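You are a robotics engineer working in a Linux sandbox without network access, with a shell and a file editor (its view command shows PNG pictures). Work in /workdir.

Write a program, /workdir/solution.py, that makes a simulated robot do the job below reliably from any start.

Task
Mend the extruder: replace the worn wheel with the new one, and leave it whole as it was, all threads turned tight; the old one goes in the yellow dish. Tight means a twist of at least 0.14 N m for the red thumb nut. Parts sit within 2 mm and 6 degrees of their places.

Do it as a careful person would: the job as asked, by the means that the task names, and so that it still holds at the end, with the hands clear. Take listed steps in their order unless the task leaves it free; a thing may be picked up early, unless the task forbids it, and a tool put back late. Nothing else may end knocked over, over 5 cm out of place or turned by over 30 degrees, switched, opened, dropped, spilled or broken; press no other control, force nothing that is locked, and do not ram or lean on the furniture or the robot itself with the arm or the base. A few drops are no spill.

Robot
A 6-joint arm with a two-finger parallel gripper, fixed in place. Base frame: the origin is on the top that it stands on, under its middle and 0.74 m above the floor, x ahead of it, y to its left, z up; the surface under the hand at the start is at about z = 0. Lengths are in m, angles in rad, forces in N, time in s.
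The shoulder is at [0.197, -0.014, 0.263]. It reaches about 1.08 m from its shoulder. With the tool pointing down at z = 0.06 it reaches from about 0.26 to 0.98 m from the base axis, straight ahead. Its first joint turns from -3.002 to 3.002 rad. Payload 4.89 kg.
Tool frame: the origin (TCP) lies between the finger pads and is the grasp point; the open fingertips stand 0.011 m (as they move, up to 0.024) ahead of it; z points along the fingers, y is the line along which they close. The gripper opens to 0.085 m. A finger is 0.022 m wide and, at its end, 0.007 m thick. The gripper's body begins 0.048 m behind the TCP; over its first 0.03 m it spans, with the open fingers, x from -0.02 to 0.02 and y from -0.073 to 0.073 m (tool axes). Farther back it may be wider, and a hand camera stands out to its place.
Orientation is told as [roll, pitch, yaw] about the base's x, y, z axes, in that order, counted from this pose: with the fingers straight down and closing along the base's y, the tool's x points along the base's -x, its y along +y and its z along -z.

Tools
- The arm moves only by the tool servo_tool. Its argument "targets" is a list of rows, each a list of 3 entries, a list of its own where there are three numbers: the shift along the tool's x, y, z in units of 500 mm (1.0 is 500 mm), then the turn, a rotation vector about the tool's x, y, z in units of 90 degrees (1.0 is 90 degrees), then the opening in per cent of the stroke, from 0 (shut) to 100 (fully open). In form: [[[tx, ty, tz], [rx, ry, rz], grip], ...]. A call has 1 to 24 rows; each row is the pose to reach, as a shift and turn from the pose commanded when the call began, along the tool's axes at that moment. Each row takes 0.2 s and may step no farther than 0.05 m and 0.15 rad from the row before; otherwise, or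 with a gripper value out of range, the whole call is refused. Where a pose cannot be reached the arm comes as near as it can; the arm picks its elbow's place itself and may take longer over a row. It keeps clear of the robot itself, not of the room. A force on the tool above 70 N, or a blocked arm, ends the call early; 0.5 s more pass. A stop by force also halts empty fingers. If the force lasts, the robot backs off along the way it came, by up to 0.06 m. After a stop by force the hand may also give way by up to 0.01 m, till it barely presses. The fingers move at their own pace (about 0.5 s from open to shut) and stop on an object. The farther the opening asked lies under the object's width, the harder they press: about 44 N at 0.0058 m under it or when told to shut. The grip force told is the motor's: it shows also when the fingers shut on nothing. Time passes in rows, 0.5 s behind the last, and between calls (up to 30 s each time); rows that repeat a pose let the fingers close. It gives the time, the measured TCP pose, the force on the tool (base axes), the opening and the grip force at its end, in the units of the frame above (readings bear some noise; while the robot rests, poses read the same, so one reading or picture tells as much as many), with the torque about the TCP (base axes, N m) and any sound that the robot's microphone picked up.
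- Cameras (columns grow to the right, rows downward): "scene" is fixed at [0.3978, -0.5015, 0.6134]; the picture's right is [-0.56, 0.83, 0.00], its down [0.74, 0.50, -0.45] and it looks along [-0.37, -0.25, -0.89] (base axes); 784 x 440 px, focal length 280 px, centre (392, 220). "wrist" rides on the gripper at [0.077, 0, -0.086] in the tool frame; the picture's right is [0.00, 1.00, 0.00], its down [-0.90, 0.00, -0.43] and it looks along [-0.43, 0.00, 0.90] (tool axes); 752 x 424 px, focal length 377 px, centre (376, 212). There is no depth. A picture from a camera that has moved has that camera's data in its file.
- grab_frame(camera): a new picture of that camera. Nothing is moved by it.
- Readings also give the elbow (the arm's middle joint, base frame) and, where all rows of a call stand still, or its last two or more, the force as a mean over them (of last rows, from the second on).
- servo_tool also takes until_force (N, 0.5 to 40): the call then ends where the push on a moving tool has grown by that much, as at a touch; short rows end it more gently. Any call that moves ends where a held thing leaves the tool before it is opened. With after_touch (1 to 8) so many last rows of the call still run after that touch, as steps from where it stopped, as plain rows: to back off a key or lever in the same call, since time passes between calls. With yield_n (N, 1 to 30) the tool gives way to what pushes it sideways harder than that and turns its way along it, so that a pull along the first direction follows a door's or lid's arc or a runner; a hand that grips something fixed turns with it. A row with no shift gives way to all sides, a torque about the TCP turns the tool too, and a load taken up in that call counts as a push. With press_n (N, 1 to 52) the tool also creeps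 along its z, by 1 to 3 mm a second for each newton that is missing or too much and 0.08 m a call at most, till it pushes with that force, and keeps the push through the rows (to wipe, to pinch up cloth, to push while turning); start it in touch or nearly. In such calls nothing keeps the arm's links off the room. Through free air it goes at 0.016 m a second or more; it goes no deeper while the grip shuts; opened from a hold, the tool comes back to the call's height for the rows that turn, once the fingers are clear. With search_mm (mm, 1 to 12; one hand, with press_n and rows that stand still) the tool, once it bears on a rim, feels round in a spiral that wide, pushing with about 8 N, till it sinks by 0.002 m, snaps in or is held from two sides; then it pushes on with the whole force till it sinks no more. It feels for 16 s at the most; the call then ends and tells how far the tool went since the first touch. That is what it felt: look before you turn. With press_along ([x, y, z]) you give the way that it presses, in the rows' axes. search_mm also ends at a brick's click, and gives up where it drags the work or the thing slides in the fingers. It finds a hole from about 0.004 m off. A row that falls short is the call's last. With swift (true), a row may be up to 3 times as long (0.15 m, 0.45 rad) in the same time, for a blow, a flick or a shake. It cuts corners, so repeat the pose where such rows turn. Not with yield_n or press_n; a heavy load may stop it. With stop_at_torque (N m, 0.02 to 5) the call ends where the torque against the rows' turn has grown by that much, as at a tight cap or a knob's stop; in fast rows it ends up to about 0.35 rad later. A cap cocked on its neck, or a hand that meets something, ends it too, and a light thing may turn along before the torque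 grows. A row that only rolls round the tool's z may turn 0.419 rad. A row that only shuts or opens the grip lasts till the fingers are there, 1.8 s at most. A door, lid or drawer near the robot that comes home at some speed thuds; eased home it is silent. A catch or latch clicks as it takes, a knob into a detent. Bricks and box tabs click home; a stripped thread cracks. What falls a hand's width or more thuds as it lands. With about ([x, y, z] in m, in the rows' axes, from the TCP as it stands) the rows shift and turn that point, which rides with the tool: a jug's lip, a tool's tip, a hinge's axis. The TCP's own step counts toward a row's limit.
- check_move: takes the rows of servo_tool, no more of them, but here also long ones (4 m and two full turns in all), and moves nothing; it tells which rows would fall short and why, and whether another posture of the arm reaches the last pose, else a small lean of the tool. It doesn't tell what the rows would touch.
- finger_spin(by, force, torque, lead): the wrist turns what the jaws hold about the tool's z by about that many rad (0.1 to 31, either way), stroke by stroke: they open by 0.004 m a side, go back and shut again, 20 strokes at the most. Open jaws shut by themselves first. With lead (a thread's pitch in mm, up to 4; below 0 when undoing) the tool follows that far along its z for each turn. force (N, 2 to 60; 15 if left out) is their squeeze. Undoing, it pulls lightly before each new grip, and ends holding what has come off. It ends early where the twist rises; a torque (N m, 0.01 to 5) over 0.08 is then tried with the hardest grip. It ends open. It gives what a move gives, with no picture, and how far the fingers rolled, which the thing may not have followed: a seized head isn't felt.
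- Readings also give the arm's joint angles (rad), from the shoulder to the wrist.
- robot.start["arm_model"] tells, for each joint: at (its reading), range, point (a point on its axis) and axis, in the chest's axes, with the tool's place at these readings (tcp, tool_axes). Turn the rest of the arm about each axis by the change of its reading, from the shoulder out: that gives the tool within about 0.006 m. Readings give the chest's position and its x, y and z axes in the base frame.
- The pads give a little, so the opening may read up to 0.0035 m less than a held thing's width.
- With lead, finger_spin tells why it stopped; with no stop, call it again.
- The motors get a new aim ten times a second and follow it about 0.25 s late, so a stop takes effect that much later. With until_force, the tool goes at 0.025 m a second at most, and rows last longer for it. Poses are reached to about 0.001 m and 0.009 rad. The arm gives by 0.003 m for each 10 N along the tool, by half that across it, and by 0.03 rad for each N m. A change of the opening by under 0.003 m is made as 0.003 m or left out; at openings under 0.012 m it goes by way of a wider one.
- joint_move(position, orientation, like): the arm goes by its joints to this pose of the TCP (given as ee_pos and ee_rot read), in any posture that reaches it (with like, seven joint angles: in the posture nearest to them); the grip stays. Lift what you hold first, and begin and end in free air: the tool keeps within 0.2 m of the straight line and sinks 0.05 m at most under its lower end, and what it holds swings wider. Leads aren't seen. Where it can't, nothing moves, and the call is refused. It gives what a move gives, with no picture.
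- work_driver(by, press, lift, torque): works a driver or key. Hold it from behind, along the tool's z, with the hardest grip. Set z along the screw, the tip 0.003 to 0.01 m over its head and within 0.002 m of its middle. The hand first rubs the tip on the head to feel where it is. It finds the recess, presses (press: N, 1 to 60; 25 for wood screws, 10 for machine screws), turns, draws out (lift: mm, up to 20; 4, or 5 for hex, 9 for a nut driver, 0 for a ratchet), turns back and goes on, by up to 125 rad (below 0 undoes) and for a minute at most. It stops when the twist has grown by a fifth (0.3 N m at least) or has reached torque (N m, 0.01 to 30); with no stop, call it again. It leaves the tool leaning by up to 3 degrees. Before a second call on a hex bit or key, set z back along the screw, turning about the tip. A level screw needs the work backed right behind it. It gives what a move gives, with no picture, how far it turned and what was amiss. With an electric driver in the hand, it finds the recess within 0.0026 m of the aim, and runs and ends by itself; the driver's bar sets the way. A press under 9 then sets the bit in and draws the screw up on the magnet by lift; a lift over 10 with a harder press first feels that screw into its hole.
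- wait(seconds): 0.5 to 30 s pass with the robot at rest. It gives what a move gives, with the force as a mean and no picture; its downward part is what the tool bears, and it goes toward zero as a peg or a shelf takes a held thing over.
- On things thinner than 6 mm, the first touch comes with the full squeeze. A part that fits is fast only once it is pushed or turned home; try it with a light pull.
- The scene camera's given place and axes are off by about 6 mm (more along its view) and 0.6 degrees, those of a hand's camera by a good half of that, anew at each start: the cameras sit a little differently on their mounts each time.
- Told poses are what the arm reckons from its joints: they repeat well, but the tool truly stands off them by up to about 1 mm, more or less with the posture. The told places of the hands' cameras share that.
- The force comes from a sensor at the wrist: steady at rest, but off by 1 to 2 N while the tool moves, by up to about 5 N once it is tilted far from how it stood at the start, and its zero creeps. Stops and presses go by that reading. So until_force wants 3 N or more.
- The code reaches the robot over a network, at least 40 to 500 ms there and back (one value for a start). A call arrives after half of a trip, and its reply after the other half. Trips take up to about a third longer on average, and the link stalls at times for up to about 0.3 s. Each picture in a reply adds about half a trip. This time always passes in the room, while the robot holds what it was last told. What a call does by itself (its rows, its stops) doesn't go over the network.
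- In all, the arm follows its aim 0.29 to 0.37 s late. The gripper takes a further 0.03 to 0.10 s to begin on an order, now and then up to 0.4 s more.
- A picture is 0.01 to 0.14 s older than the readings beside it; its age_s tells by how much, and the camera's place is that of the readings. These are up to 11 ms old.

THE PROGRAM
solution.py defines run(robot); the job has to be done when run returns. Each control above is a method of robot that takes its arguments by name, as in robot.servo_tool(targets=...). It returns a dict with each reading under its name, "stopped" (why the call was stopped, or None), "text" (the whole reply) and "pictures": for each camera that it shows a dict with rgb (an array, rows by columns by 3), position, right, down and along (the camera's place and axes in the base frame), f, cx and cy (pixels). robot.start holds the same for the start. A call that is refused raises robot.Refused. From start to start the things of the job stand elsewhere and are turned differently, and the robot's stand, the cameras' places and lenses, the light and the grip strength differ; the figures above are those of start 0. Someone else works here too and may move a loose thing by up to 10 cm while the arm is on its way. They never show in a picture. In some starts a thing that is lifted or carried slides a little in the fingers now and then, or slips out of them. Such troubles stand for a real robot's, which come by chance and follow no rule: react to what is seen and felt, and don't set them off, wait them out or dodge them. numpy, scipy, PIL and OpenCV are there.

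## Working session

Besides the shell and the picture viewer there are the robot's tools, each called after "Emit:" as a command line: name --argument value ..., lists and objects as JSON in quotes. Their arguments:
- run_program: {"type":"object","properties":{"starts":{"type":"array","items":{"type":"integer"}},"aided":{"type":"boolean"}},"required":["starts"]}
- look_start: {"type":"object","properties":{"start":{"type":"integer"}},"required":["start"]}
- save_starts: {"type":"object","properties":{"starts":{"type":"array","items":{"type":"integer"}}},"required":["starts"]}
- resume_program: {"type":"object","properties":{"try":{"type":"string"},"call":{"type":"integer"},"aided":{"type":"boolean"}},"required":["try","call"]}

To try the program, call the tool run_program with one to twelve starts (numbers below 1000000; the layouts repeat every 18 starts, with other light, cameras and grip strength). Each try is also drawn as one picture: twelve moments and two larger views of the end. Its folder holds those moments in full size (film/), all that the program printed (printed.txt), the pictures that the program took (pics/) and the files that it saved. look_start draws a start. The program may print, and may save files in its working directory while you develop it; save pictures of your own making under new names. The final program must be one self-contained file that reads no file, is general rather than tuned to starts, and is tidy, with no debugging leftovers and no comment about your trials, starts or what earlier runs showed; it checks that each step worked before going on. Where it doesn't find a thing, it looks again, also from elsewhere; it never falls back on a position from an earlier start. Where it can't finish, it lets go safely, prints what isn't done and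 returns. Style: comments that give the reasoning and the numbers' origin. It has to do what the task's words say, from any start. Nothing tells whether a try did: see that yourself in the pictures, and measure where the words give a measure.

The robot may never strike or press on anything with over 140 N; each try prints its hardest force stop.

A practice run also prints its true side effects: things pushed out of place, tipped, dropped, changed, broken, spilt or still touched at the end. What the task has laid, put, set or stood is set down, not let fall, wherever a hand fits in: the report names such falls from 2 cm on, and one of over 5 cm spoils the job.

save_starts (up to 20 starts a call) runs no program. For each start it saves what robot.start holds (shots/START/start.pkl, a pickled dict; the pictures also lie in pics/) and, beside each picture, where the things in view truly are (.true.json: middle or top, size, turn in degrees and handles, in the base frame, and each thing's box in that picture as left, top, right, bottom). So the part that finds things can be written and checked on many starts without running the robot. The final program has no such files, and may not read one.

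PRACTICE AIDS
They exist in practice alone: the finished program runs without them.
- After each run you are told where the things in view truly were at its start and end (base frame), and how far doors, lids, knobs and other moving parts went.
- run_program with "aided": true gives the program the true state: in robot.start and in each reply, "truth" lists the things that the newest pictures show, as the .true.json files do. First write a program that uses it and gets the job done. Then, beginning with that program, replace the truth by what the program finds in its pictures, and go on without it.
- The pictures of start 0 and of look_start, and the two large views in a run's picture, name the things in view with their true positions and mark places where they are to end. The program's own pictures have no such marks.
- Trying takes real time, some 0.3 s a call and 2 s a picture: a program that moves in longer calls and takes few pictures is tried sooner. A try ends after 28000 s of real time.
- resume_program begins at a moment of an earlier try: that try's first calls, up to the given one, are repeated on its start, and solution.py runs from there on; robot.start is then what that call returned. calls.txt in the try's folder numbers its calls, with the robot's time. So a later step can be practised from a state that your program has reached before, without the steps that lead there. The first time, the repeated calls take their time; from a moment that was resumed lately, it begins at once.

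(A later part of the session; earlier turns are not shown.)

```bash
cd /workdir && cat src/p1_model.py && cat src/p3_arm.py
```

```text
"""Mend the extruder: nuts and cover off, worn wheel into the dish, new wheel on, cover and nuts back.

Everything is found in pictures by fitting the outlines of simple solids to edges. Each step begins with
a look, is checked by touch or by sight, and is tried again from what is seen if a part slips or is moved.
Lengths are in m, angles in rad. A pose is (x, y, z, yaw, pitch) of a thing's middle.
"""
import itertools
from dataclasses import dataclass

import cv2
import numpy as np
from scipy import ndimage
from scipy.optimize import least_squares
from scipy.spatial.transform import Rotation

UP = np.array([0.0, 0.0, 1.0])
QUARTER = np.pi / 2


class Setback(Exception):
    """A step went wrong in a way that a fresh look and another try may mend."""


def wrap(angle):
    return (angle + np.pi) % (2 * np.pi) - np.pi


def same_end(yaw, before):
    """The yaw of a thing whose ends look alike: of the two that it may be, the one nearer to the last known."""
    return before + wrap(2 * (yaw - before)) / 2


def turn(yaw, pitch=0.0):
    cy, sy, cp, sp = np.cos(yaw), np.sin(yaw), np.cos(pitch), np.sin(pitch)
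    return np.array([[cy * cp, -sy, cy * sp], [sy * cp, cy, sy * sp], [-sp, 0.0, cp]])


def posed(points, pose):
    return np.asarray(points) @ turn(pose[3], pose[4]).T + pose[:3]


def apart(a, b):
    """The level distance between two places or poses."""
    return np.hypot(a[0] - b[0], a[1] - b[1])


def box(low, high):
    return np.array(list(itertools.product(*zip(low, high))), float)


def lattice(low, high, spacing):
    """Points that fill a box."""
    lines = [np.linspace(a, b, int(abs(b - a) / spacing) + 2) for a, b in zip(low, high)]
    return np.array(list(itertools.product(*lines)))


def prism(length, width, radius, low, high):
    """Corners of an upright prism on a rounded rectangle; a cylinder if the radius fills it."""
    angle = (np.arange(32) + 0.5) * np.pi / 16
    way = np.c_[np.cos(angle), np.sin(angle)]
    rim = np.sign(way) * [length / 2 - radius, width / 2 - radius] + radius * way
    return np.vstack([np.c_[rim, np.full(len(rim), z)] for z in (low, high)])


def cylinder(radius, low, high):
    return prism(2 * radius, 2 * radius, radius, low, high)


# ---------------------------------------------------------------- the things and their measures
# Sizes are as the things measure in calibrated pictures and by touch. The extruder's frame has its
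# origin on the jig's plate under the shaft, and x along the studs, away from the robot.

STUD_X, STUD_RADIUS, BORE_RADIUS = 0.038, 0.0024, 0.0027
THREAD_PITCH = 0.8                  # mm, M5
WHEEL_SEAT, SHAFT_TOP = 0.0555, 0.0805
COVER_SEAT, NUT_SEAT, STUD_TOP = 0.0735, 0.0825, 0.0935
THREAD_START = 0.0875               # a loose nut sinks to here over the stud's plain tip
FOOT = box((-0.064, -0.049, 0.0), (0.064, 0.049, 0.006))            # dark, with the nest around it
DECK = box((-0.0497, -0.0228, 0.0457), (0.0497, 0.0228, 0.0548))    # the orange plate
OVERHANG = np.array([0.054, 0.040, 0.046])      # the space under the deck and the guides, and 4 mm around it
FITTING = np.array([0.011, 0.032, 0.063])       # the blue caps on the filament guides, one on each side
IDLER = np.array([0.0165, 0.0, 0.062])          # the dark roller beside the shaft
PLATE_HALF, PLATE_SHIFT, PLATE_THICKNESS = (0.30, 0.12), 0.015, 0.0095
DISH_FLOOR, DISH_WALL = 0.0035, 0.004
# The extruder's fixed blocks as (x from, x to, |y| from, |y| to, top), with x toward the guides:
# foot and nest, deck, guides, idler, shaft, and the two posts with their studs.
BLOCKS = [(-0.064, 0.064, 0, 0.049, 0.006), (-0.050, 0.050, 0, 0.023, WHEEL_SEAT), (0.005, 0.017, 0.014, 0.036, 0.069),
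          (0.010, 0.023, 0, 0.007, 0.069), (-0.003, 0.003, 0, 0.003, SHAFT_TOP),
          (-0.045, -0.031, 0, 0.007, STUD_TOP), (0.031, 0.045, 0, 0.007, STUD_TOP)]
# The guides begin 5.5 mm from the shaft's cross line; pads of 22 mm pass them when set back by 7 mm.
WHEEL_AHEAD = 0.007


@dataclass(frozen=True, eq=False)
class Part:
    name: str
    colour: str           # the picture map in which it stands out
    length: float
    width: float          # across the jaws
    height: float
    solid: np.ndarray     # what makes its outline, about its middle
    x: float = 0.0        # its place on the extruder,
    seat: float = 0.0     # the height of its underside there,
    pin_top: float = 0.0  # and the top of the pins that it goes over

    @property
    def round(self):
        return self.length == self.width

    def mouth(self, face):
        """The mouth of its bore on the upper (1) or lower (-1) face."""
        return cylinder(BORE_RADIUS, face * self.height / 2, face * self.height / 2)

    def half_height(self, pitch):
        return (abs(np.cos(pitch)) * self.height + abs(np.sin(pitch)) * self.length) / 2


# Only the upper 10 mm of a nut are knurled; the narrow boss under them tells which way up it lies.
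BOSS_HEIGHT = 0.0028
KNURL, BOSS = cylinder(0.0103, BOSS_HEIGHT - 0.0065, 0.0065), cylinder(0.0063, -0.0065, BOSS_HEIGHT - 0.0065)
FAR_NUT = Part('far thumb nut', 'red', 0.022, 0.022, 0.013, KNURL, STUD_X, NUT_SEAT, STUD_TOP)
NEAR_NUT = Part('near thumb nut', 'red', 0.022, 0.022, 0.013, KNURL, -STUD_X, NUT_SEAT, STUD_TOP)
WHEEL = cylinder(0.0089, -0.0075, 0.0079)
NEW_WHEEL = Part('new wheel', 'brass', 0.018, 0.018, 0.016, WHEEL, 0.0, WHEEL_SEAT, SHAFT_TOP)
WORN_WHEEL = Part('worn wheel', 'worn', 0.018, 0.018, 0.016, WHEEL, 0.0, WHEEL_SEAT, SHAFT_TOP)
COVER = Part('cover', 'dark', 0.100, 0.046, 0.009, box((-0.0499, -0.0229, -0.0045), (0.0499, 0.0229, 0.0045)),
             0.0, COVER_SEAT, STUD_TOP)
COVER_ON_EDGE = Part('cover', 'dark', 0.100, 0.009, 0.046, COVER.solid[:, [0, 2, 1]])
DISH = Part('dish', 'yellow', 0.090, 0.076, 0.020, prism(0.090, 0.076, 0.008, -0.010, 0.010))
NUTS, WHEELS = (FAR_NUT, NEAR_NUT), (NEW_WHEEL, WORN_WHEEL)

# The task asks for 0.14 N m; the margin covers the sensor's noise and the drag of the fingers.
TIGHTEN_TO = 0.25

# Heights of the TCP over the plate: carried parts clear the nuts by 14 mm at CARRY, the camera sees
# a hand's reach around at CLOSE and the whole plate at WIDE. SEARCH (base frame) is above all table things.
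CARRY, CLOSE, WIDE, SEARCH = 0.137, 0.150, 0.300, 0.42
# The fingers open 6 mm a side around a part, and are told 10 mm under its width: that is the full
# squeeze, and if they find nothing they do not swing on down into the plate. Their tips keep 2.5 mm off it.
ROOMY, SQUEEZE, TIP_GAP = 0.012, 0.010, 0.0025
# How far the hand can pitch at plate height while its camera and its links still pass over loose parts.
PITCH_BACK, PITCH_FORTH = -0.45, 0.85
WRIST = 0.24                        # from the TCP up to the wrist's middle
NEAREST = 0.30                      # any nearer to the first joint, check_move has the wrist meet the shoulder
DISH_MATCH = 0.3                    # glare can take over half of its outline, and nothing else is like it
TRIES = 8


def fingertip(opening):
    """How far the fingertips stand below the TCP; they swing on an arc from 24 mm (shut) to 11 mm (open)."""
    return float(np.interp(opening, [0, 0.022, 0.034, 0.046, 0.060, 0.085],
                           [0.0242, 0.024, 0.0231, 0.0215, 0.0187, 0.011]))


def finger_boxes(opening):
    """Pads, their backs, knuckles and links as (low, high) corners, from the TCP in the hand's axes."""
    inner, tip = opening / 2, -fingertip(opening)
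    side = [(0.011, inner + 0.0075, 0.0, 0.038), (0.0075, inner + 0.0155, 0.006, 0.038),
            (0.014, inner + 0.018, 0.036, 0.070), (0.014, inner + 0.038, 0.042, 0.070),
            (0.020, min(inner + 0.055, 0.073), 0.055, 0.070)]
    return [((-half, sign * inner, tip + low), (half, sign * outer, tip + high))
            for half, outer, low, high in side for sign in (-1, 1)]


# The gripper's body as the robot's description gives it, the camera's housing around its place, and the wrist.
BODY_BOXES = [((-0.020, -0.073, 0.048), (0.020, 0.073, 0.078)), ((-0.105, -0.045, 0.065), (0.040, 0.045, 0.110)),
              ((-0.060, -0.060, 0.130), (0.060, 0.060, 0.300))]


def hand_around(width):
    """The hand open around something, and its pads nearly shut on it: nothing else may stand in their way."""
    return finger_boxes(width + ROOMY) + finger_boxes(width + 0.004)[:2] + BODY_BOXES


def underside(boxes, pitch=0.0):
    """The lowest points of pitched boxes, about 1 cm apart."""
    points = np.vstack([lattice(*corners, 0.01) for corners in boxes]) @ turn(0, pitch).T
    points = points[np.argsort(points[:, 2])]
    return points[np.unique(np.round(points[:, :2] / 0.004), axis=0, return_index=True)[1]]


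# ---------------------------------------------------------------- the arm

FINGERS_DOWN = np.diag([-1.0, 1.0, -1.0])       # the tool's axes at zero roll, pitch and yaw


def yaw_and_pitch(attitude):
    return np.array([np.arctan2(-attitude[0, 1], attitude[1, 1]), -np.arcsin(attitude[2, 0])])


class Arm:
    """Absolute moves on top of servo_tool, whose rows count from the pose last commanded.

    The hand's axes are x away from the camera, y along the jaws and z up the fingers, so that
    turn(yaw, pitch) is its attitude, and a pitch above zero lifts the camera.
    """

    def __init__(self, robot):
        self.robot, self.reply, self.grip = robot, robot.start, 100.0
        model = robot.start['arm_model']
        self.axis = np.array(robot.start['chest position']) + np.array(model['point'][0])
        # With the fingers down, the tool stands this far beside the plane in which the arm folds.
        self.offset = abs((np.array(model['point'][6]) - model['point'][0]) @ np.array(model['axis'][1]))
        self.aim, self.aim_attitude = self.position, self.attitude

    @property
    def position(self):
        return np.array(self.reply['ee_pos'])

    @property
    def attitude(self):
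        return Rotation.from_euler('xyz', self.reply['ee_rot']).as_matrix()

    @property
    def yaw(self):
        return yaw_and_pitch(self.aim_attitude)[0]

    @property
    def opening(self):
        return self.reply['gripper_width']

    @property
    def squeezing(self):
        return self.opening - 0.085 * self.grip / 100 > 0.003

    def holds(self, part):
        """The pads give, so a held part may read up to 3.5 mm narrower than it is."""
        return self.squeezing and -0.0036 < self.opening - part.width < 0.003

    def bearing(self, place):
        return np.arctan2(place[1] - self.axis[1], place[0] - self.axis[0])

    def distance(self, place):
        return apart(place, self.axis)

    def swing(self, place):
        """The first joint's angle with the fingers down over this place."""
        return self.bearing(place) - np.arcsin(np.minimum(self.offset / self.distance(place), 1.0))

    def can_face(self, place, yaw):
        """Whether the last joint (3.05 rad either way) has that yaw in its range, with some to spare."""
        return np.abs(wrap(yaw - self.swing(place))) < 2.8

    def rotation(self, place, yaw, pitch):
        """The change of yaw and pitch on the way to a pose, turning the way that keeps the wrist in range."""
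        start, swings = yaw_and_pitch(self.aim_attitude), (self.swing(self.aim), self.swing(place))
        change = wrap(swings[1] - swings[0]) + wrap(yaw - swings[1]) - wrap(start[0] - swings[0])
        if np.linalg.norm(place - self.aim) < 0.1 and abs(wrap(change)) < 0.1:
            change = wrap(change)
        return np.array([change, pitch - start[1]])

    def row(self, shift, rotation):
        tool = self.aim_attitude @ FINGERS_DOWN
        target = turn(*yaw_and_pitch(self.aim_attitude) + rotation) @ FINGERS_DOWN
        vector = Rotation.from_matrix(tool.T @ target).as_rotvec()
        if abs(rotation[0]) > np.pi:    # the long way round
            vector *= 1 - 2 * np.pi / np.linalg.norm(vector)
        return [list(shift @ tool / 0.5), list(vector / QUARTER), self.grip]

    def reaches(self, place, yaw, pitch):
        """Whether the hand can go over a place at its present height, and straight down to it."""
        over, rotation = np.r_[place[:2], self.aim[2]] - self.aim, self.rotation(place, yaw, pitch)
        rows = [self.row(share * over, share * rotation) for share in (0.25, 0.5, 0.75, 1)]
        return 'would fall short' not in self.robot.check_move(targets=rows + [self.row(place - self.aim, rotation)])

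    def move(self, place, yaw=None, pitch=None, opening=None, step=0.04, rest=0, **guards):
        """Go straight to a pose; what is left out stays. Returns whether a guard or the arm's reach ended it early."""
        if opening is not None:
            self.grip = float(np.clip(100 * opening / 0.085, 0, 100))
        place, now = np.array(place, float), yaw_and_pitch(self.aim_attitude)
        yaw, pitch = now[0] if yaw is None else yaw, now[1] if pitch is None else pitch
        while True:
            shift, rotation = place - self.aim, self.rotation(place, yaw, pitch)
            # Rows keep under the 0.05 m and 0.15 rad allowed, and a call's turn under half a circle.
            count = int(max(np.ceil(np.linalg.norm(shift) / step), np.ceil(np.linalg.norm(rotation) / 0.125), 1))
            shares = np.arange(1, min(count, 24 - rest) + 1) / count
            rows = [self.row(share * shift, share * rotation) for share in shares]
            self.reply = self.robot.servo_tool(targets=rows + rows[-1:] * (rest if shares[-1] == 1 else 0), **guards)
            stopped = self.reply['stopped'] or ''
            if 'as much as was asked' in stopped and shift.any():
                # After a touch the commanded pose stays on the move's line.
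                self.aim = self.aim + shift * ((self.position - self.aim) @ shift) / (shift @ shift)
                return True
            if stopped or 'press_n' in guards or 'out of reach' in self.reply['text']:
                self.aim, self.aim_attitude = self.position, self.attitude
                if stopped and not guards:
                    raise Setback('a part slipped out of the fingers' if 'left the tool' in stopped else stopped)
                return True
            # The arm lands on a grid of about 1 mm and half a degree, so its readings mend the tally only in part.
            reached = turn(*yaw_and_pitch(self.aim_attitude) + shares[-1] * rotation)
            error = Rotation.from_matrix(reached.T @ self.attitude).as_rotvec()
            self.aim_attitude = reached @ Rotation.from_rotvec(0.3 * error).as_matrix()
            self.aim = 0.7 * (self.aim + shares[-1] * shift) + 0.3 * self.position
            if shares[-1] == 1:
                return False

    def rise(self, z, step=0.02):
        if self.aim[2] < z - 0.002:
            self.move([self.aim[0], self.aim[1], z], step=step)

    def lower(self, z, force, step=0.002):
        """Go straight down to z; returns whether something was touched on the way."""
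        return self.move([self.aim[0], self.aim[1], z], step=step, until_force=force)

    def sweep(self, place, yaw, tries=6):
        """Go to a place around the base rather than across it, at the greater of the two heights."""
        z = max(self.aim[2], place[2])
        first, span = self.bearing(self.aim), self.bearing(place) - self.bearing(self.aim)
        legs, near = int(abs(span) / 0.6) + 1, self.distance(self.aim)
        stops = [(np.r_[self.aim[:2], z], self.yaw)] * int(z > self.aim[2] + 0.002)
        for share in np.arange(1, legs) / legs:
            radius, angle = near + share * (self.distance(place) - near), first + share * span
            stops.append((np.r_[(self.axis + radius * turn(angle)[:, 0])[:2], z], angle))
        stops += [(np.r_[place[:2], z], yaw)] * int(z > place[2] + 0.01) + [(place, yaw)]
        for stop, heading in stops:
            self.move(stop, heading, 0.0, rest=1)
            if tries and "meet the robot's body" in self.reply['text']:
                # Far to the side the upper arm lies along the mast on the robot's base; a swing forward frees it.
                angle = -0.1 * np.sign(self.bearing(self.aim))
                self.move(self.axis + turn(angle) @ (self.aim - self.axis), self.yaw + angle)
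                return self.sweep(place, yaw, tries - 1)

    def settle(self, place, yaw, pitch):
        """Come to rest on the grid point nearest to a place."""
        for _ in range(4):
            if self.move(place, yaw, pitch, step=0.02, rest=1) or apart(self.position, place) < 0.0006:
                break

    def jaws(self, opening):
        self.grip = float(np.clip(100 * opening / 0.085, 0, 100))
        self.reply = self.robot.servo_tool(targets=[[[0, 0, 0], [0, 0, 0], self.grip]])

    def spin(self, **how):
        """Call finger_spin, and return why it stopped."""
        self.reply = self.robot.finger_spin(**how)
        self.grip = max(100 * (self.opening - SQUEEZE * (self.reply['finger_force'] > 5)) / 0.085, 0.0)
        self.aim, self.aim_attitude = self.position, self.attitude
        return self.reply['stopped'] or ''
```

```bash
cd /workdir && sed -n 1,440p src/p4_job.py
```

```text
# ---------------------------------------------------------------- the job

class Eyes:
    """Where things are: the hand camera, its calibration, and what it has last seen."""

    def __init__(self, robot):
        self.robot, self.arm = robot, Arm(robot)
        self.mount, self.cast = np.zeros(6), 1.0                    # the hand camera's errors
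        self.extruder = np.array([0, 0, PLATE_THICKNESS, 0, 0.0])   # its pose, refreshed at every step
        self.bench, self.open_table = None, None
        self.fitted = {FAR_NUT, NEAR_NUT, COVER, WORN_WHEEL}        # the parts that are on the extruder
        self.last_seen = {}                                         # the loose ones, as last seen or left
        self.dish_place = None                                      # where the dish stood at first

    def level(self, height):
        return self.extruder[2] + height

    def at(self, x, z=0.0):
        return posed([x, 0.0, z], self.extruder)

    def home(self, part):
        """The pose of a part on its seat."""
        return np.r_[self.at(part.x, part.seat + part.height / 2), self.extruder[3], 0.0]

    def yaws(self, place, *turns):
        return [yaw for yaw in self.extruder[3] + np.array(turns) if self.arm.can_face(place, yaw)]

    def overswing(self, place, allowed=0.1):
        """How much farther right than for the extruder the arm swings to bring its wrist over a place.

        The leaflet stands along the plate's left side. If the base does too, the shoulder may meet it,
        and, being 0.14 m from the first joint, then pushes it on by 14 mm for each 0.1 rad.
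        """
        beside = (self.arm.axis - self.extruder[:3]) @ turn(self.extruder[3])[:, 1] > 0
        return beside * np.maximum(self.arm.swing(self.extruder) - self.arm.swing(place) - allowed, 0)

    def travel(self, place, yaw, pitch=0.0, opening=None, rest=0):
        """Up, across above the extruder's height, and down. The fingers open or shut only while they are above it."""
        self.arm.rise(self.level(CARRY))
        over = np.r_[place[:2], max(self.level(CARRY), place[2])]
        self.arm.move(over, yaw, pitch, opening, rest=rest)
        if over[2] > place[2]:
            self.arm.move(place, yaw, pitch)

    def look(self):
        picture = self.robot.grab_frame(camera='wrist')['pictures']['wrist']
        fingers = [box(*ends) @ self.arm.attitude.T + self.arm.position for ends in finger_boxes(self.arm.opening)]
        return View(picture, self.mount, self.cast, fingers)

    def corrected(self, views):
        return [View(view.picture, self.mount, self.cast, view.fingers) for view in views]

    def look_from(self, place, height, yaw):
        """Empty fingers open wide, out of the picture's middle."""
        opening = None if self.arm.squeezing else 0.085
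        self.travel([place[0], place[1], self.level(height)], yaw, opening=opening, rest=2)
        return self.look()

    def overview(self):
        return [self.look_from(self.extruder, WIDE, self.yaws(self.extruder, QUARTER, -QUARTER)[0])]

    def from_both_sides(self, x=0.0, height=WIDE):
        return [self.look_from(self.at(x), height, yaw) for yaw in self.yaws(self.at(x), -QUARTER, QUARTER)]

    def off_the_base(self, distance):
        """The bench's cells that far from the first joint. The robot's own foot is as dark as the cover."""
        return self.arm.distance(self.bench.points(0.0).T).T > distance

    # -------- finding the extruder and calibrating the camera on it

    def places_to_search(self):
        """The dish lies by the extruder and shows best from afar; then red pairs, then all the reach ahead."""
        arm = self.arm
        pictures = [self.robot.grab_frame(camera='scene')['pictures']['scene'], *self.robot.start['pictures'].values()]
        views = [self.look()] + [View(picture) for picture in pictures]
        places = [place for sizes in ((0.08, 0.102), (0.06, 0.12)) for view in views
                  for place in view.blobs('yellow', 0.025, *sizes)]
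        places += [pose[:3] for view in views for pose in nut_pairs(view)] + [arm.position]
        angles = sorted(np.arange(-2, 2.1, 0.8), key=lambda angle: abs(angle - arm.bearing(arm.position)))
        places += [arm.axis + 0.55 * turn(angle)[:, 0] for angle in angles]
        tried = []
        for place in places:
            reachable = 0.2 < arm.distance(place) < 0.95 and abs(arm.bearing(place)) < 2.4
            if reachable and all(apart(place, other) > 0.12 for other in tried):
                tried.append(place)
                yield arm.axis + np.clip(arm.distance(place), 0.42, 0.75) * turn(arm.bearing(place))[:, 0]

    def fit_mount(self, views, *stages):
        """Fit the extruder's pose and the camera's mount together, and return how well its worst part matches.

        Views from opposite sides tell the two apart. The mount is held stiffly to the 3 to 5 mm and
        0.006 rad that it may be off, since the points of one edge err together. Each stage names the
        solids to use, and how far to look for their edges.
        """
        def scene(values):
            return [(view, camera, posed(solid, values), colour) for view in views
                    for camera in [Camera(view.picture, values[5:])] for solid, colour in solids]

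        spread = [0.005, 0.005, 0, 0.05, 0] + [0.003, 0.003, 0.005] + [0.006] * 3
        values = np.r_[self.extruder, self.mount]
        for solids, reaches in stages:
            values, matches = fit(scene, values, spread, reaches, stiffness=2)
        match = min(mean_match(column) for column in matches.reshape(len(views), -1).T)
        if match > 0.45:
            self.extruder, self.mount = values[:5], values[5:]
        return match

    def find_extruder(self):
        """The leaflet shows the extruder life-size, but only the real one fits from opposite sides."""
        self.arm.rise(SEARCH)
        for place in self.places_to_search():
            found = []
            for side in (0, QUARTER, -QUARTER):
                self.arm.sweep([place[0], place[1], SEARCH], self.arm.bearing(place) + side)
                view = self.look()
                found += [fit_solids([view], ASSEMBLED, pose, [0.005, 0.005, 0, 0.1, 0], (4, 2.5))
                          for pose in nut_pairs(view)]
            tried = []
            for pose, match in sorted(found, key=lambda item: -item[1]):
                reachable = 0.28 < self.arm.distance(pose) < 0.9
                if match < 0.35 or not reachable or any(apart(pose, other) < 0.03 for other in tried):
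                    continue
                tried.append(pose)
                self.extruder, views = pose, []
                # Not all from over its middle, where its turn and the camera's would look alike.
                for x, side in ((0.10, -QUARTER), (0.05, 0), (0, QUARTER)):
                    for yaw in self.yaws(self.at(x), side):
                        self.arm.sweep(self.at(x, WIDE), yaw)
                        views.append(self.look())
                self.cast = self.cast * Bench(pose, 1).cast(views)
                views = self.corrected(views)
                # The nuts go first: nothing near them is red, so they are caught from farthest off.
                if self.fit_mount(views, (ASSEMBLED[:2], (30, 20)), (ASSEMBLED, (14, 7, 4, 2.5))) > 0.45:
                    return views
        raise Setback('the extruder was not found')

    def survey(self):
        """A touch on the cover gives the true height; close views then fix the camera to a few tenths of a mm."""
        wide = self.find_extruder()
        expected = self.level(NUT_SEAT) + fingertip(0)
        self.travel(self.at(0, CARRY), self.yaws(self.extruder, QUARTER, -QUARTER)[0], opening=0.0)
        if self.arm.lower(expected + 0.012, 4, step=0.004) or not self.arm.lower(expected - 0.015, 4, step=0.001):
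            raise Setback('the cover is not where it was seen')
        self.extruder[2] += self.arm.position[2] - expected
        close = [self.look_from(self.extruder, CARRY + 0.005, yaw)
                 for yaw in self.yaws(self.extruder, QUARTER, 0, -QUARTER)]
        if self.fit_mount(close + wide, (ASSEMBLED, (12, 6, 3, 2.5))) <= 0.45:
            raise Setback('the extruder does not look as it should')
        close, wide = self.corrected(close), self.corrected(wide)
        cap = box((-0.003,) * 3, (0.003,) * 3)
        blue = {end: sum(view.share('blue', posed(cap + FITTING * [end, side, 1], self.extruder))
                         for view in close + wide for side in (-1, 1)) for end in (-1, 1)}
        self.bench = Bench(self.extruder, max(blue, key=blue.get))
        self.open_table = self.bench.open_table(wide) & self.off_the_base(NEAREST - 0.06)
        for part, least in ((DISH, DISH_MATCH), (NEW_WHEEL, 0.45)):
            for pose in self.spot(part, wide, least)[:1]:
                self.last_seen[part] = pose
        self.dish_place = self.last_seen.get(DISH)

    # -------- the extruder's state

    def inspect(self):
        """Look at the extruder from its end and its side, and find its pose anew: it has 1 mm of play in its nest."""
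        yaws = sorted(self.yaws(self.extruder, 0, QUARTER, -QUARTER)[:2], key=lambda yaw: abs(wrap(yaw - self.arm.yaw)))
        views = [self.look_from(self.extruder, CARRY + 0.005, yaw) for yaw in yaws]
        pose, match = max((fit_solids(views, [solid], self.extruder, [0.002, 0.002, 0, 0.02, 0])
                           for solid in (on_extruder(COVER), (DECK, 'orange'))), key=lambda item: item[1])
        if match > 0.55:
            self.extruder = pose
        return views

    def on_pin(self, part, views):
        """The part's pose if it is over its pins, be it on its seat or held up above it; else None."""
        # Brass mirrors the deck, so of the new wheel only the top face counts.
        solid = part.solid[part.solid[:, 2] > 0] if part is NEW_WHEEL else part.solid
        home, free = self.home(part), 0.03 * (not part.round)
        highest = part.pin_top - part.seat
        best, best_match = None, 0.5
        for lift, pitch in itertools.product(np.arange(0, highest, 0.004), (0,) if part.round else (0, -0.12, 0.12)):
            pose, match = fit_solids(views, [(solid, part.colour)], home + [0, 0, lift, 0, pitch],
                                     [0.001, 0.001, 0.002, free, free], (5, 3, 2.5))
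            if (match > best_match and apart(pose, home) < 0.003 and -0.002 < pose[2] - home[2] < highest + 0.001
                    and coloured_as(part, pose, views)):
                best, best_match = pose, match
            if best_match > 0.75:
                break
        (self.fitted.discard if best is None else self.fitted.add)(part)
        return best

    def seated(self, part, pose):
        """The task allows 2 mm; 0.03 rad lifts the cover's end by about as much."""
        return pose is not None and pose[2] - self.home(part)[2] < 0.002 and abs(pose[4]) < 0.03

    def mouth_of_thread(self, nut, views):
        """Where a loose nut rests on its stud. The cover has play on the studs, so the stud itself is sought."""
        stud, match = fit_solids(views, [(cylinder(STUD_RADIUS, NUT_SEAT, STUD_TOP), 'steel')],
                                 np.r_[self.at(nut.x), 0, 0], [0.001, 0.001, 0, 0, 0], (4, 2.5))
        place = stud if match > 0.5 else self.at(nut.x)
        return np.r_[place[:2], self.level(THREAD_START + nut.height / 2), self.extruder[3], 0.0]

    # -------- loose parts

    def spot(self, part, views, least):
        """Poses at which the part matches at least so well, the likeliest first."""
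        bench, before = self.bench, self.last_seen.get(part)
        # The extruder's own dark foot and motor are ruled out, as far as the part could not lie there.
        taken = bench.under(self.extruder, *((0.10, 0.046) if part.round else (0.15, 0.12)))
        region, guesses = self.open_table & ~taken, []
        # The dish gets guesses of its own: its shaded corners look like brass, and the worn wheel is dim in them.
        if part in WHEELS and DISH in self.last_seen:
            in_dish = bench.under(self.last_seen[DISH], DISH.length, DISH.width)
            region, guesses = region & ~in_dish, bench.likely_poses(part, views, DISH_FLOOR, in_dish, 5)
        guesses += bench.likely_poses(part, views, 0.0, region, 5)
        if part.round and (part in NUTS) == (COVER in self.fitted):
            guesses += bench.likely_poses(part, views, part.seat, bench.under(self.extruder, 0.105, 0.052), 2)
        # A nut or a wheel is not to be taken for the other one, nor the worn wheel for the idler.
        twins = [self.home(twin) if twin in self.fitted else self.last_seen.get(twin)
                 for pair in (NUTS, WHEELS) for twin in pair if part in pair and twin is not part]
        twins += [posed(IDLER * [bench.facing, 1, 1], self.extruder)] * (part is WORN_WHEEL)
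        found = []
        for guess in guesses:
            pose, match = fit_any_way_up(part, views, guess)
            if (match > least and abs(pose[2] - guess[2]) < 0.016 and coloured_as(part, pose, views)
                    and all(twin is None or np.linalg.norm(pose[:3] - twin[:3]) > 0.013 for twin in twins)):
                if part in NUTS and not pose[4] and upside_down(pose, guess[2], before):
                    pose = turned_over(pose)
                if before is not None:
                    match -= apart(pose, before)
                    if not part.round:
                        pose[3] = same_end(pose[3], before[3])
                found.append((match, pose))
        return [pose for _, pose in sorted(found, key=lambda item: -item[0])]

    def look_closely(self, place):
        """Two views at right angles, with the camera neither behind the extruder nor out by the leaflet."""
        def drawback(yaw):
            line = place - np.outer([0, 0.03, 0.06, 0.1], turn(yaw)[:, 0])
            cells = self.bench.cells(line)
            behind = (np.abs(self.bench.X[cells]) < 0.06) & (np.abs(self.bench.Y[cells]) < 0.033)
            return 9 * behind[1:3].any() + 90 * max(self.bench.past_edge[cells][3] - 0.03, 0)

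        # From up to 5 cm farther along the plate the view is as good, and the arm swings less.
        place = place[:3] + min(0.4 * self.overswing(place), 0.05) * turn(self.extruder[3])[:, 0]
        yaws = sorted(self.yaws(place, 0, QUARTER, -QUARTER, np.pi),
                      key=lambda yaw: drawback(yaw) + abs(wrap(yaw - self.arm.yaw)))
        second = next(yaw for yaw in yaws[1:] if abs(wrap(yaw - yaws[0])) < 2)
        return [self.look_from(place, CLOSE, yaw) for yaw in (yaws[0], second)]

    def places_to_look(self, part):
        """Where the part was last seen, then wherever wide views from several sides suggest."""
        if part in self.last_seen:
            yield self.last_seen[part]
        for x in (0.0, 0.17, -0.08):
            yield from self.spot(part, self.from_both_sides(x), 0.4)[:2]

    def find(self, part):
        """A loose thing's pose, and close views of it from above."""
        # A part in the open matches by over 0.8, and look-alikes by less. Less will do once no such match is
        # found anywhere, but not for the cover, which is then on a slant.
        for least in {DISH: [DISH_MATCH], COVER: [0.8]}.get(part, [0.8, 0.6]):
            for place in self.places_to_look(part):
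                for _ in range(2):
                    views = self.look_closely(place)
                    poses = self.spot(part, views, least)
                    if not poses:
                        break
                    if apart(poses[0], place) < 0.04:
                        self.last_seen[part] = poses[0]
                        return poses[0], views
                    place = poses[0]
        raise Setback(f'the {part.name} was not found')


class Hands(Eyes):
    """Taking, carrying and setting down."""

    def __init__(self, robot):
        super().__init__(robot)
        self.held = None            # the part in the fingers,
        self.in_hand = None         # its pose in the hand's axes,
        self.in_hand_match = 0.0    # and how well the picture matched that pose when it was taken
        self.backward = False       # whether the hand holds the cover the other way round than it took it off
        self.way_back = {}          # where parts stood on the plate when they were last picked up
        self.tried_at = []          # where the hand has already set about freeing the cover
        self.blocked_at = None      # where something last got in the way of a grasp

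    @staticmethod
    def grip_offset(part, part_pitch=0.0, pitch=0.0, ahead=0.0):
        """Where a part's middle is to be in the hand's axes: the lowest corner of the pads just clears its support."""
        above_tips = part.half_height(part_pitch) - TIP_GAP - 0.011 * abs(np.sin(pitch))
        # Pitched pads hold a standing part well only toward that corner.
        ahead += 0.011 * pitch * abs(np.cos(part_pitch))
        return np.array([ahead, 0.0, above_tips]) @ turn(0, pitch) - fingertip(part.width) * UP

    @staticmethod
    def hand_points(part, offset, pitch):
        """The underside of the open hand, from the middle of the part."""
        return underside(hand_around(part.width), pitch) - turn(0, pitch) @ offset

    def relief(self, views, ignore=()):
        """What stands on the bench, but for some solids. Glare can hide a small part, so those last seen count."""
        loose = [pose for part, pose in self.last_seen.items() if part.round and part not in {self.held, *self.fitted}
                 and all(apart(pose, solid.mean(axis=0)) > 0.01 for solid in ignore)]
        bare = self.bench.bare(views, ignore)
        return Relief(self.bench, self.bench.heights(bare, self.fitted, self.last_seen.get(DISH), loose))

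    def faces_back(self, part, yaw):
        """Whether a hand at that yaw would take the loose cover end for end."""
        return part is COVER and part not in self.fitted and np.cos(yaw - self.last_seen[part][3]) < 0

    def free_spot(self, part, views, pitch=0.0, ahead=0.0, backward=False):
        """A pose for the part on bare plate, near by, with room for the hand both level and at that pitch."""
        arm, bench = self.arm, self.bench
        relief = self.relief(views)
        places = bench.points(part.height / 2)[::5, ::5][bench.past_edge[::5, ::5] < -0.015]
        # A pitched hand leans outward or to the right, where its wrist stays off the table and the leaflet.
        yaws = self.extruder[3] + np.array([0, -QUARTER] if pitch else [0, QUARTER, -QUARTER])
        if backward:
            yaws = yaws[1:]     # crosswise, the hand can come at it again from its other end
        half = np.array([part.length, part.width, part.height - 0.002]) / 2
        fenced = Relief(bench, np.where(bench.past_edge > -0.004, 1, relief.heights))
        for_part = fenced.room(underside([(-half, half)]), places, yaws)
        hand = np.vstack([self.hand_points(part, self.grip_offset(part, 0, lean, shift), lean)
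                          for lean, shift in {(0.0, 0.0), (pitch, ahead)}])
        for_hand = relief.room(hand, places, yaws)
        cost = (np.maximum(apart(places.T, self.extruder), 0.1 + part.length) + 1.5 * self.overswing(places.T, 0)
                + 4 * np.maximum(0.028 - for_part, 0) + 6 * np.maximum(0.016 - for_hand, 0)
                + 100 * np.maximum(0.006 - np.minimum(for_part, for_hand), 0) + 0.02 * np.arange(len(yaws))[:, None])
        cost[~arm.can_face(places.T, yaws[:, None]) | (arm.distance(places.T) < NEAREST)
             | (arm.distance(places.T) > 0.9 - WRIST * np.sin(pitch))] = np.inf
        k, i = np.unravel_index(cost.argmin(), cost.shape)
        return np.r_[places[i], yaws[k], 0.0]

    def best_grip(self, part, pose, views, ahead=0.0, wanted=0.0):
        """The hand's yaw, pitch and room at a loose part: in reach, clear of things, and near the wanted pitch."""
        relief = self.relief(views, [posed(part.solid, pose)])
        if part.round and abs(np.sin(pose[4])) < 0.5:
            turns = np.arange(-11, 12) * np.pi / 12
            yaws, costs = self.extruder[3] + turns, 0.0005 * np.abs(turns)
        else:
            yaws, costs = pose[3] + np.array([0, np.pi]), np.array([0, 0.008 * (part not in WHEELS)])
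        grips = []
        for pitch in {wanted, 0.6 * wanted, 0.0, 0.2, 0.4} if part.round else {0.0}:
            offset = self.grip_offset(part, pose[4], pitch, ahead)
            gaps = relief.room(self.hand_points(part, offset, pitch), pose[None, :3], yaws)[:, 0]
            wrists = pose[:2, None] + WRIST * np.sin(pitch) * np.array([np.cos(yaws), np.sin(yaws)])
            # 4 mm of room are needed, and more is welcome. Leaning may also keep the shoulder off the leaflet.
            merits = (np.minimum(gaps, 0.004) + np.minimum(gaps, 0.016) / 4
                      - np.minimum(0.08 * self.overswing(wrists), 0.012)
                      - costs - 0.009 * abs(pitch - wanted) - 0.003 * (pitch > 0))
            grips += [(merit, gap, yaw, pitch, pose[:3] - turn(yaw, pitch) @ offset)
                      for merit, gap, yaw in zip(merits, gaps, yaws)]
        for _, gap, yaw, pitch, tcp in sorted(grips, key=lambda grip: -grip[0]):
            if self.arm.can_face(tcp, yaw) and self.arm.reaches(tcp, yaw, pitch):
                return yaw, pitch, gap
        raise Setback(f'the {part.name} is out of reach')

    def grasp_at(self, part, tcp, yaw, pitch, opening, depth):
        """Come down around a part, by that depth from its top, and shut the fingers on it."""
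        above = tcp + (depth + 0.012) * UP
        self.travel(above, yaw, pitch, opening)
        self.arm.settle(above, yaw, pitch)
        if self.arm.lower(tcp[2], 5, step=0.003) and self.arm.position[2] > tcp[2] + 0.003:
            self.blocked_at = tcp
            raise Setback(f'something is in the way of the fingers at the {part.name}')
        self.arm.jaws(part.width - SQUEEZE)
        if not self.arm.holds(part):
            raise Setback(f'the fingers missed the {part.name}')
        # Alone, a nut or a wheel reads no wider than it is; the dish's wall would add 3 mm.
        if part.round and self.arm.opening > part.width + 0.0008:
            self.blocked_at = tcp
            raise Setback(f'the fingers caught something else along with the {part.name}')

    def grasp(self, part, pose, yaw, pitch=0.0, ahead=0.0):
        tcp = pose[:3] - turn(yaw, pitch) @ self.grip_offset(part, pose[4], pitch, ahead)
        self.grasp_at(part, tcp, yaw, pitch, part.width + ROOMY, 2 * part.half_height(pose[4]))

    def take(self, part, pose, yaw, pitch=0.0, ahead=0.0):
        """Grasp a part, and note just how it sits in the fingers."""
        self.grasp(part, pose, yaw, pitch, ahead)
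        # A pitch counts the other way when the hand faces a part's other end; a wheel is alike both ways up.
        lean = pose[4] * np.sign(np.cos(yaw - pose[3])) if part not in WHEELS else pose[4]
        lean -= 2 * np.pi * (lean > 1) + pitch
        self.held, self.backward = part, self.faces_back(part, yaw)
        self.in_hand = np.r_[((pose[:3] - self.arm.position) @ self.arm.attitude) * [1, 0, 1], 0, lean]
        view = self.look_in_hand()
        seen, self.in_hand_match = self.fit_held(view, self.in_hand, slid=False)
        if self.in_hand_match > 0.45:
            self.in_hand = seen
        # From this near, the place of the bore's dark mouth shows for sure which way up a nut is.
        if part in NUTS and not lean and (view.share('dark', posed(part.mouth(-1), turned_over(seen)))
                                          > view.share('dark', posed(part.mouth(1), seen))):
            self.in_hand = turned_over(seen)
            raise Setback(f'the {part.name} is upside down')

    def look_in_hand(self):
        view = self.look()
        view.camera.refer_to(self.arm.position, self.arm.attitude)
        return view

    def fit_held(self, view, guess, slid):
        """One picture tells depth poorly, so depth and lean stay as known unless the part has slid."""
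        return fit_loose(self.held, [view], guess, [0.003, 0.0003, 0.003 * slid, 0, 0.15 * slid], (8, 4, 2.5))

    def follow_slide(self):
        """See whether the held part has slid in the fingers, and if so where to. Returns whether its pose is known."""
        view = self.look_in_hand()
        pose, match = self.fit_held(view, self.in_hand, slid=False)
        if abs(pose[0] - self.in_hand[0]) < 0.0008 and match > max(self.in_hand_match - 0.25, 0.45):
            return True
        starts = [self.in_hand + [0, 0, dz, 0, lean] for dz in (0, -0.004, 0.004) for lean in (0, -0.3, 0.3)]
        # Of two poses that look alike, the one nearer to the old is the likelier.
        pose, match = max((self.fit_held(view, start, slid=True) for start in starts),
                          key=lambda item: item[1] - 15 * np.linalg.norm((item[0] - self.in_hand)[:3]))
        if match > 0.55:
            self.in_hand, self.in_hand_match = pose, match
        return match > 0.55

    def check_hold(self):
        if not self.arm.holds(self.held):
            raise Setback(f'the {self.held.name} slipped out of the fingers')

    def hand_for(self, pose, most=0.3):
        """The hand's place and pitch that stand the held part at a pose, or as upright as `most` pitch can."""
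        pitch = np.clip(-self.in_hand[4], -0.3, most)
        lift = self.held.half_height(pitch + self.in_hand[4]) - self.held.height / 2
        return pose[:3] + lift * UP - turn(pose[3], pitch) @ self.in_hand[:3], pitch

    def draw_out(self):
        """Draw the held part from under the deck and the guides; lifted there, it would tip the extruder."""
        body = posed(lattice(self.held.solid.min(axis=0), self.held.solid.max(axis=0), 0.004), self.in_hand)
        body = (body @ self.arm.attitude.T + self.arm.position - self.extruder[:3]) @ turn(self.extruder[3])
        way, length = turn(np.arctan2(body[:, 1].mean(), body[:, 0].mean()))[:, 0], 0.0
        while np.all(np.abs(body + length * way) < OVERHANG, axis=1).any():
            length += 0.005
        if length:
            self.arm.move(self.arm.aim + length * turn(self.extruder[3]) @ way + 0.006 * UP, step=0.001, until_force=5)

    def carry(self, pose, clearance, most=0.3):
```

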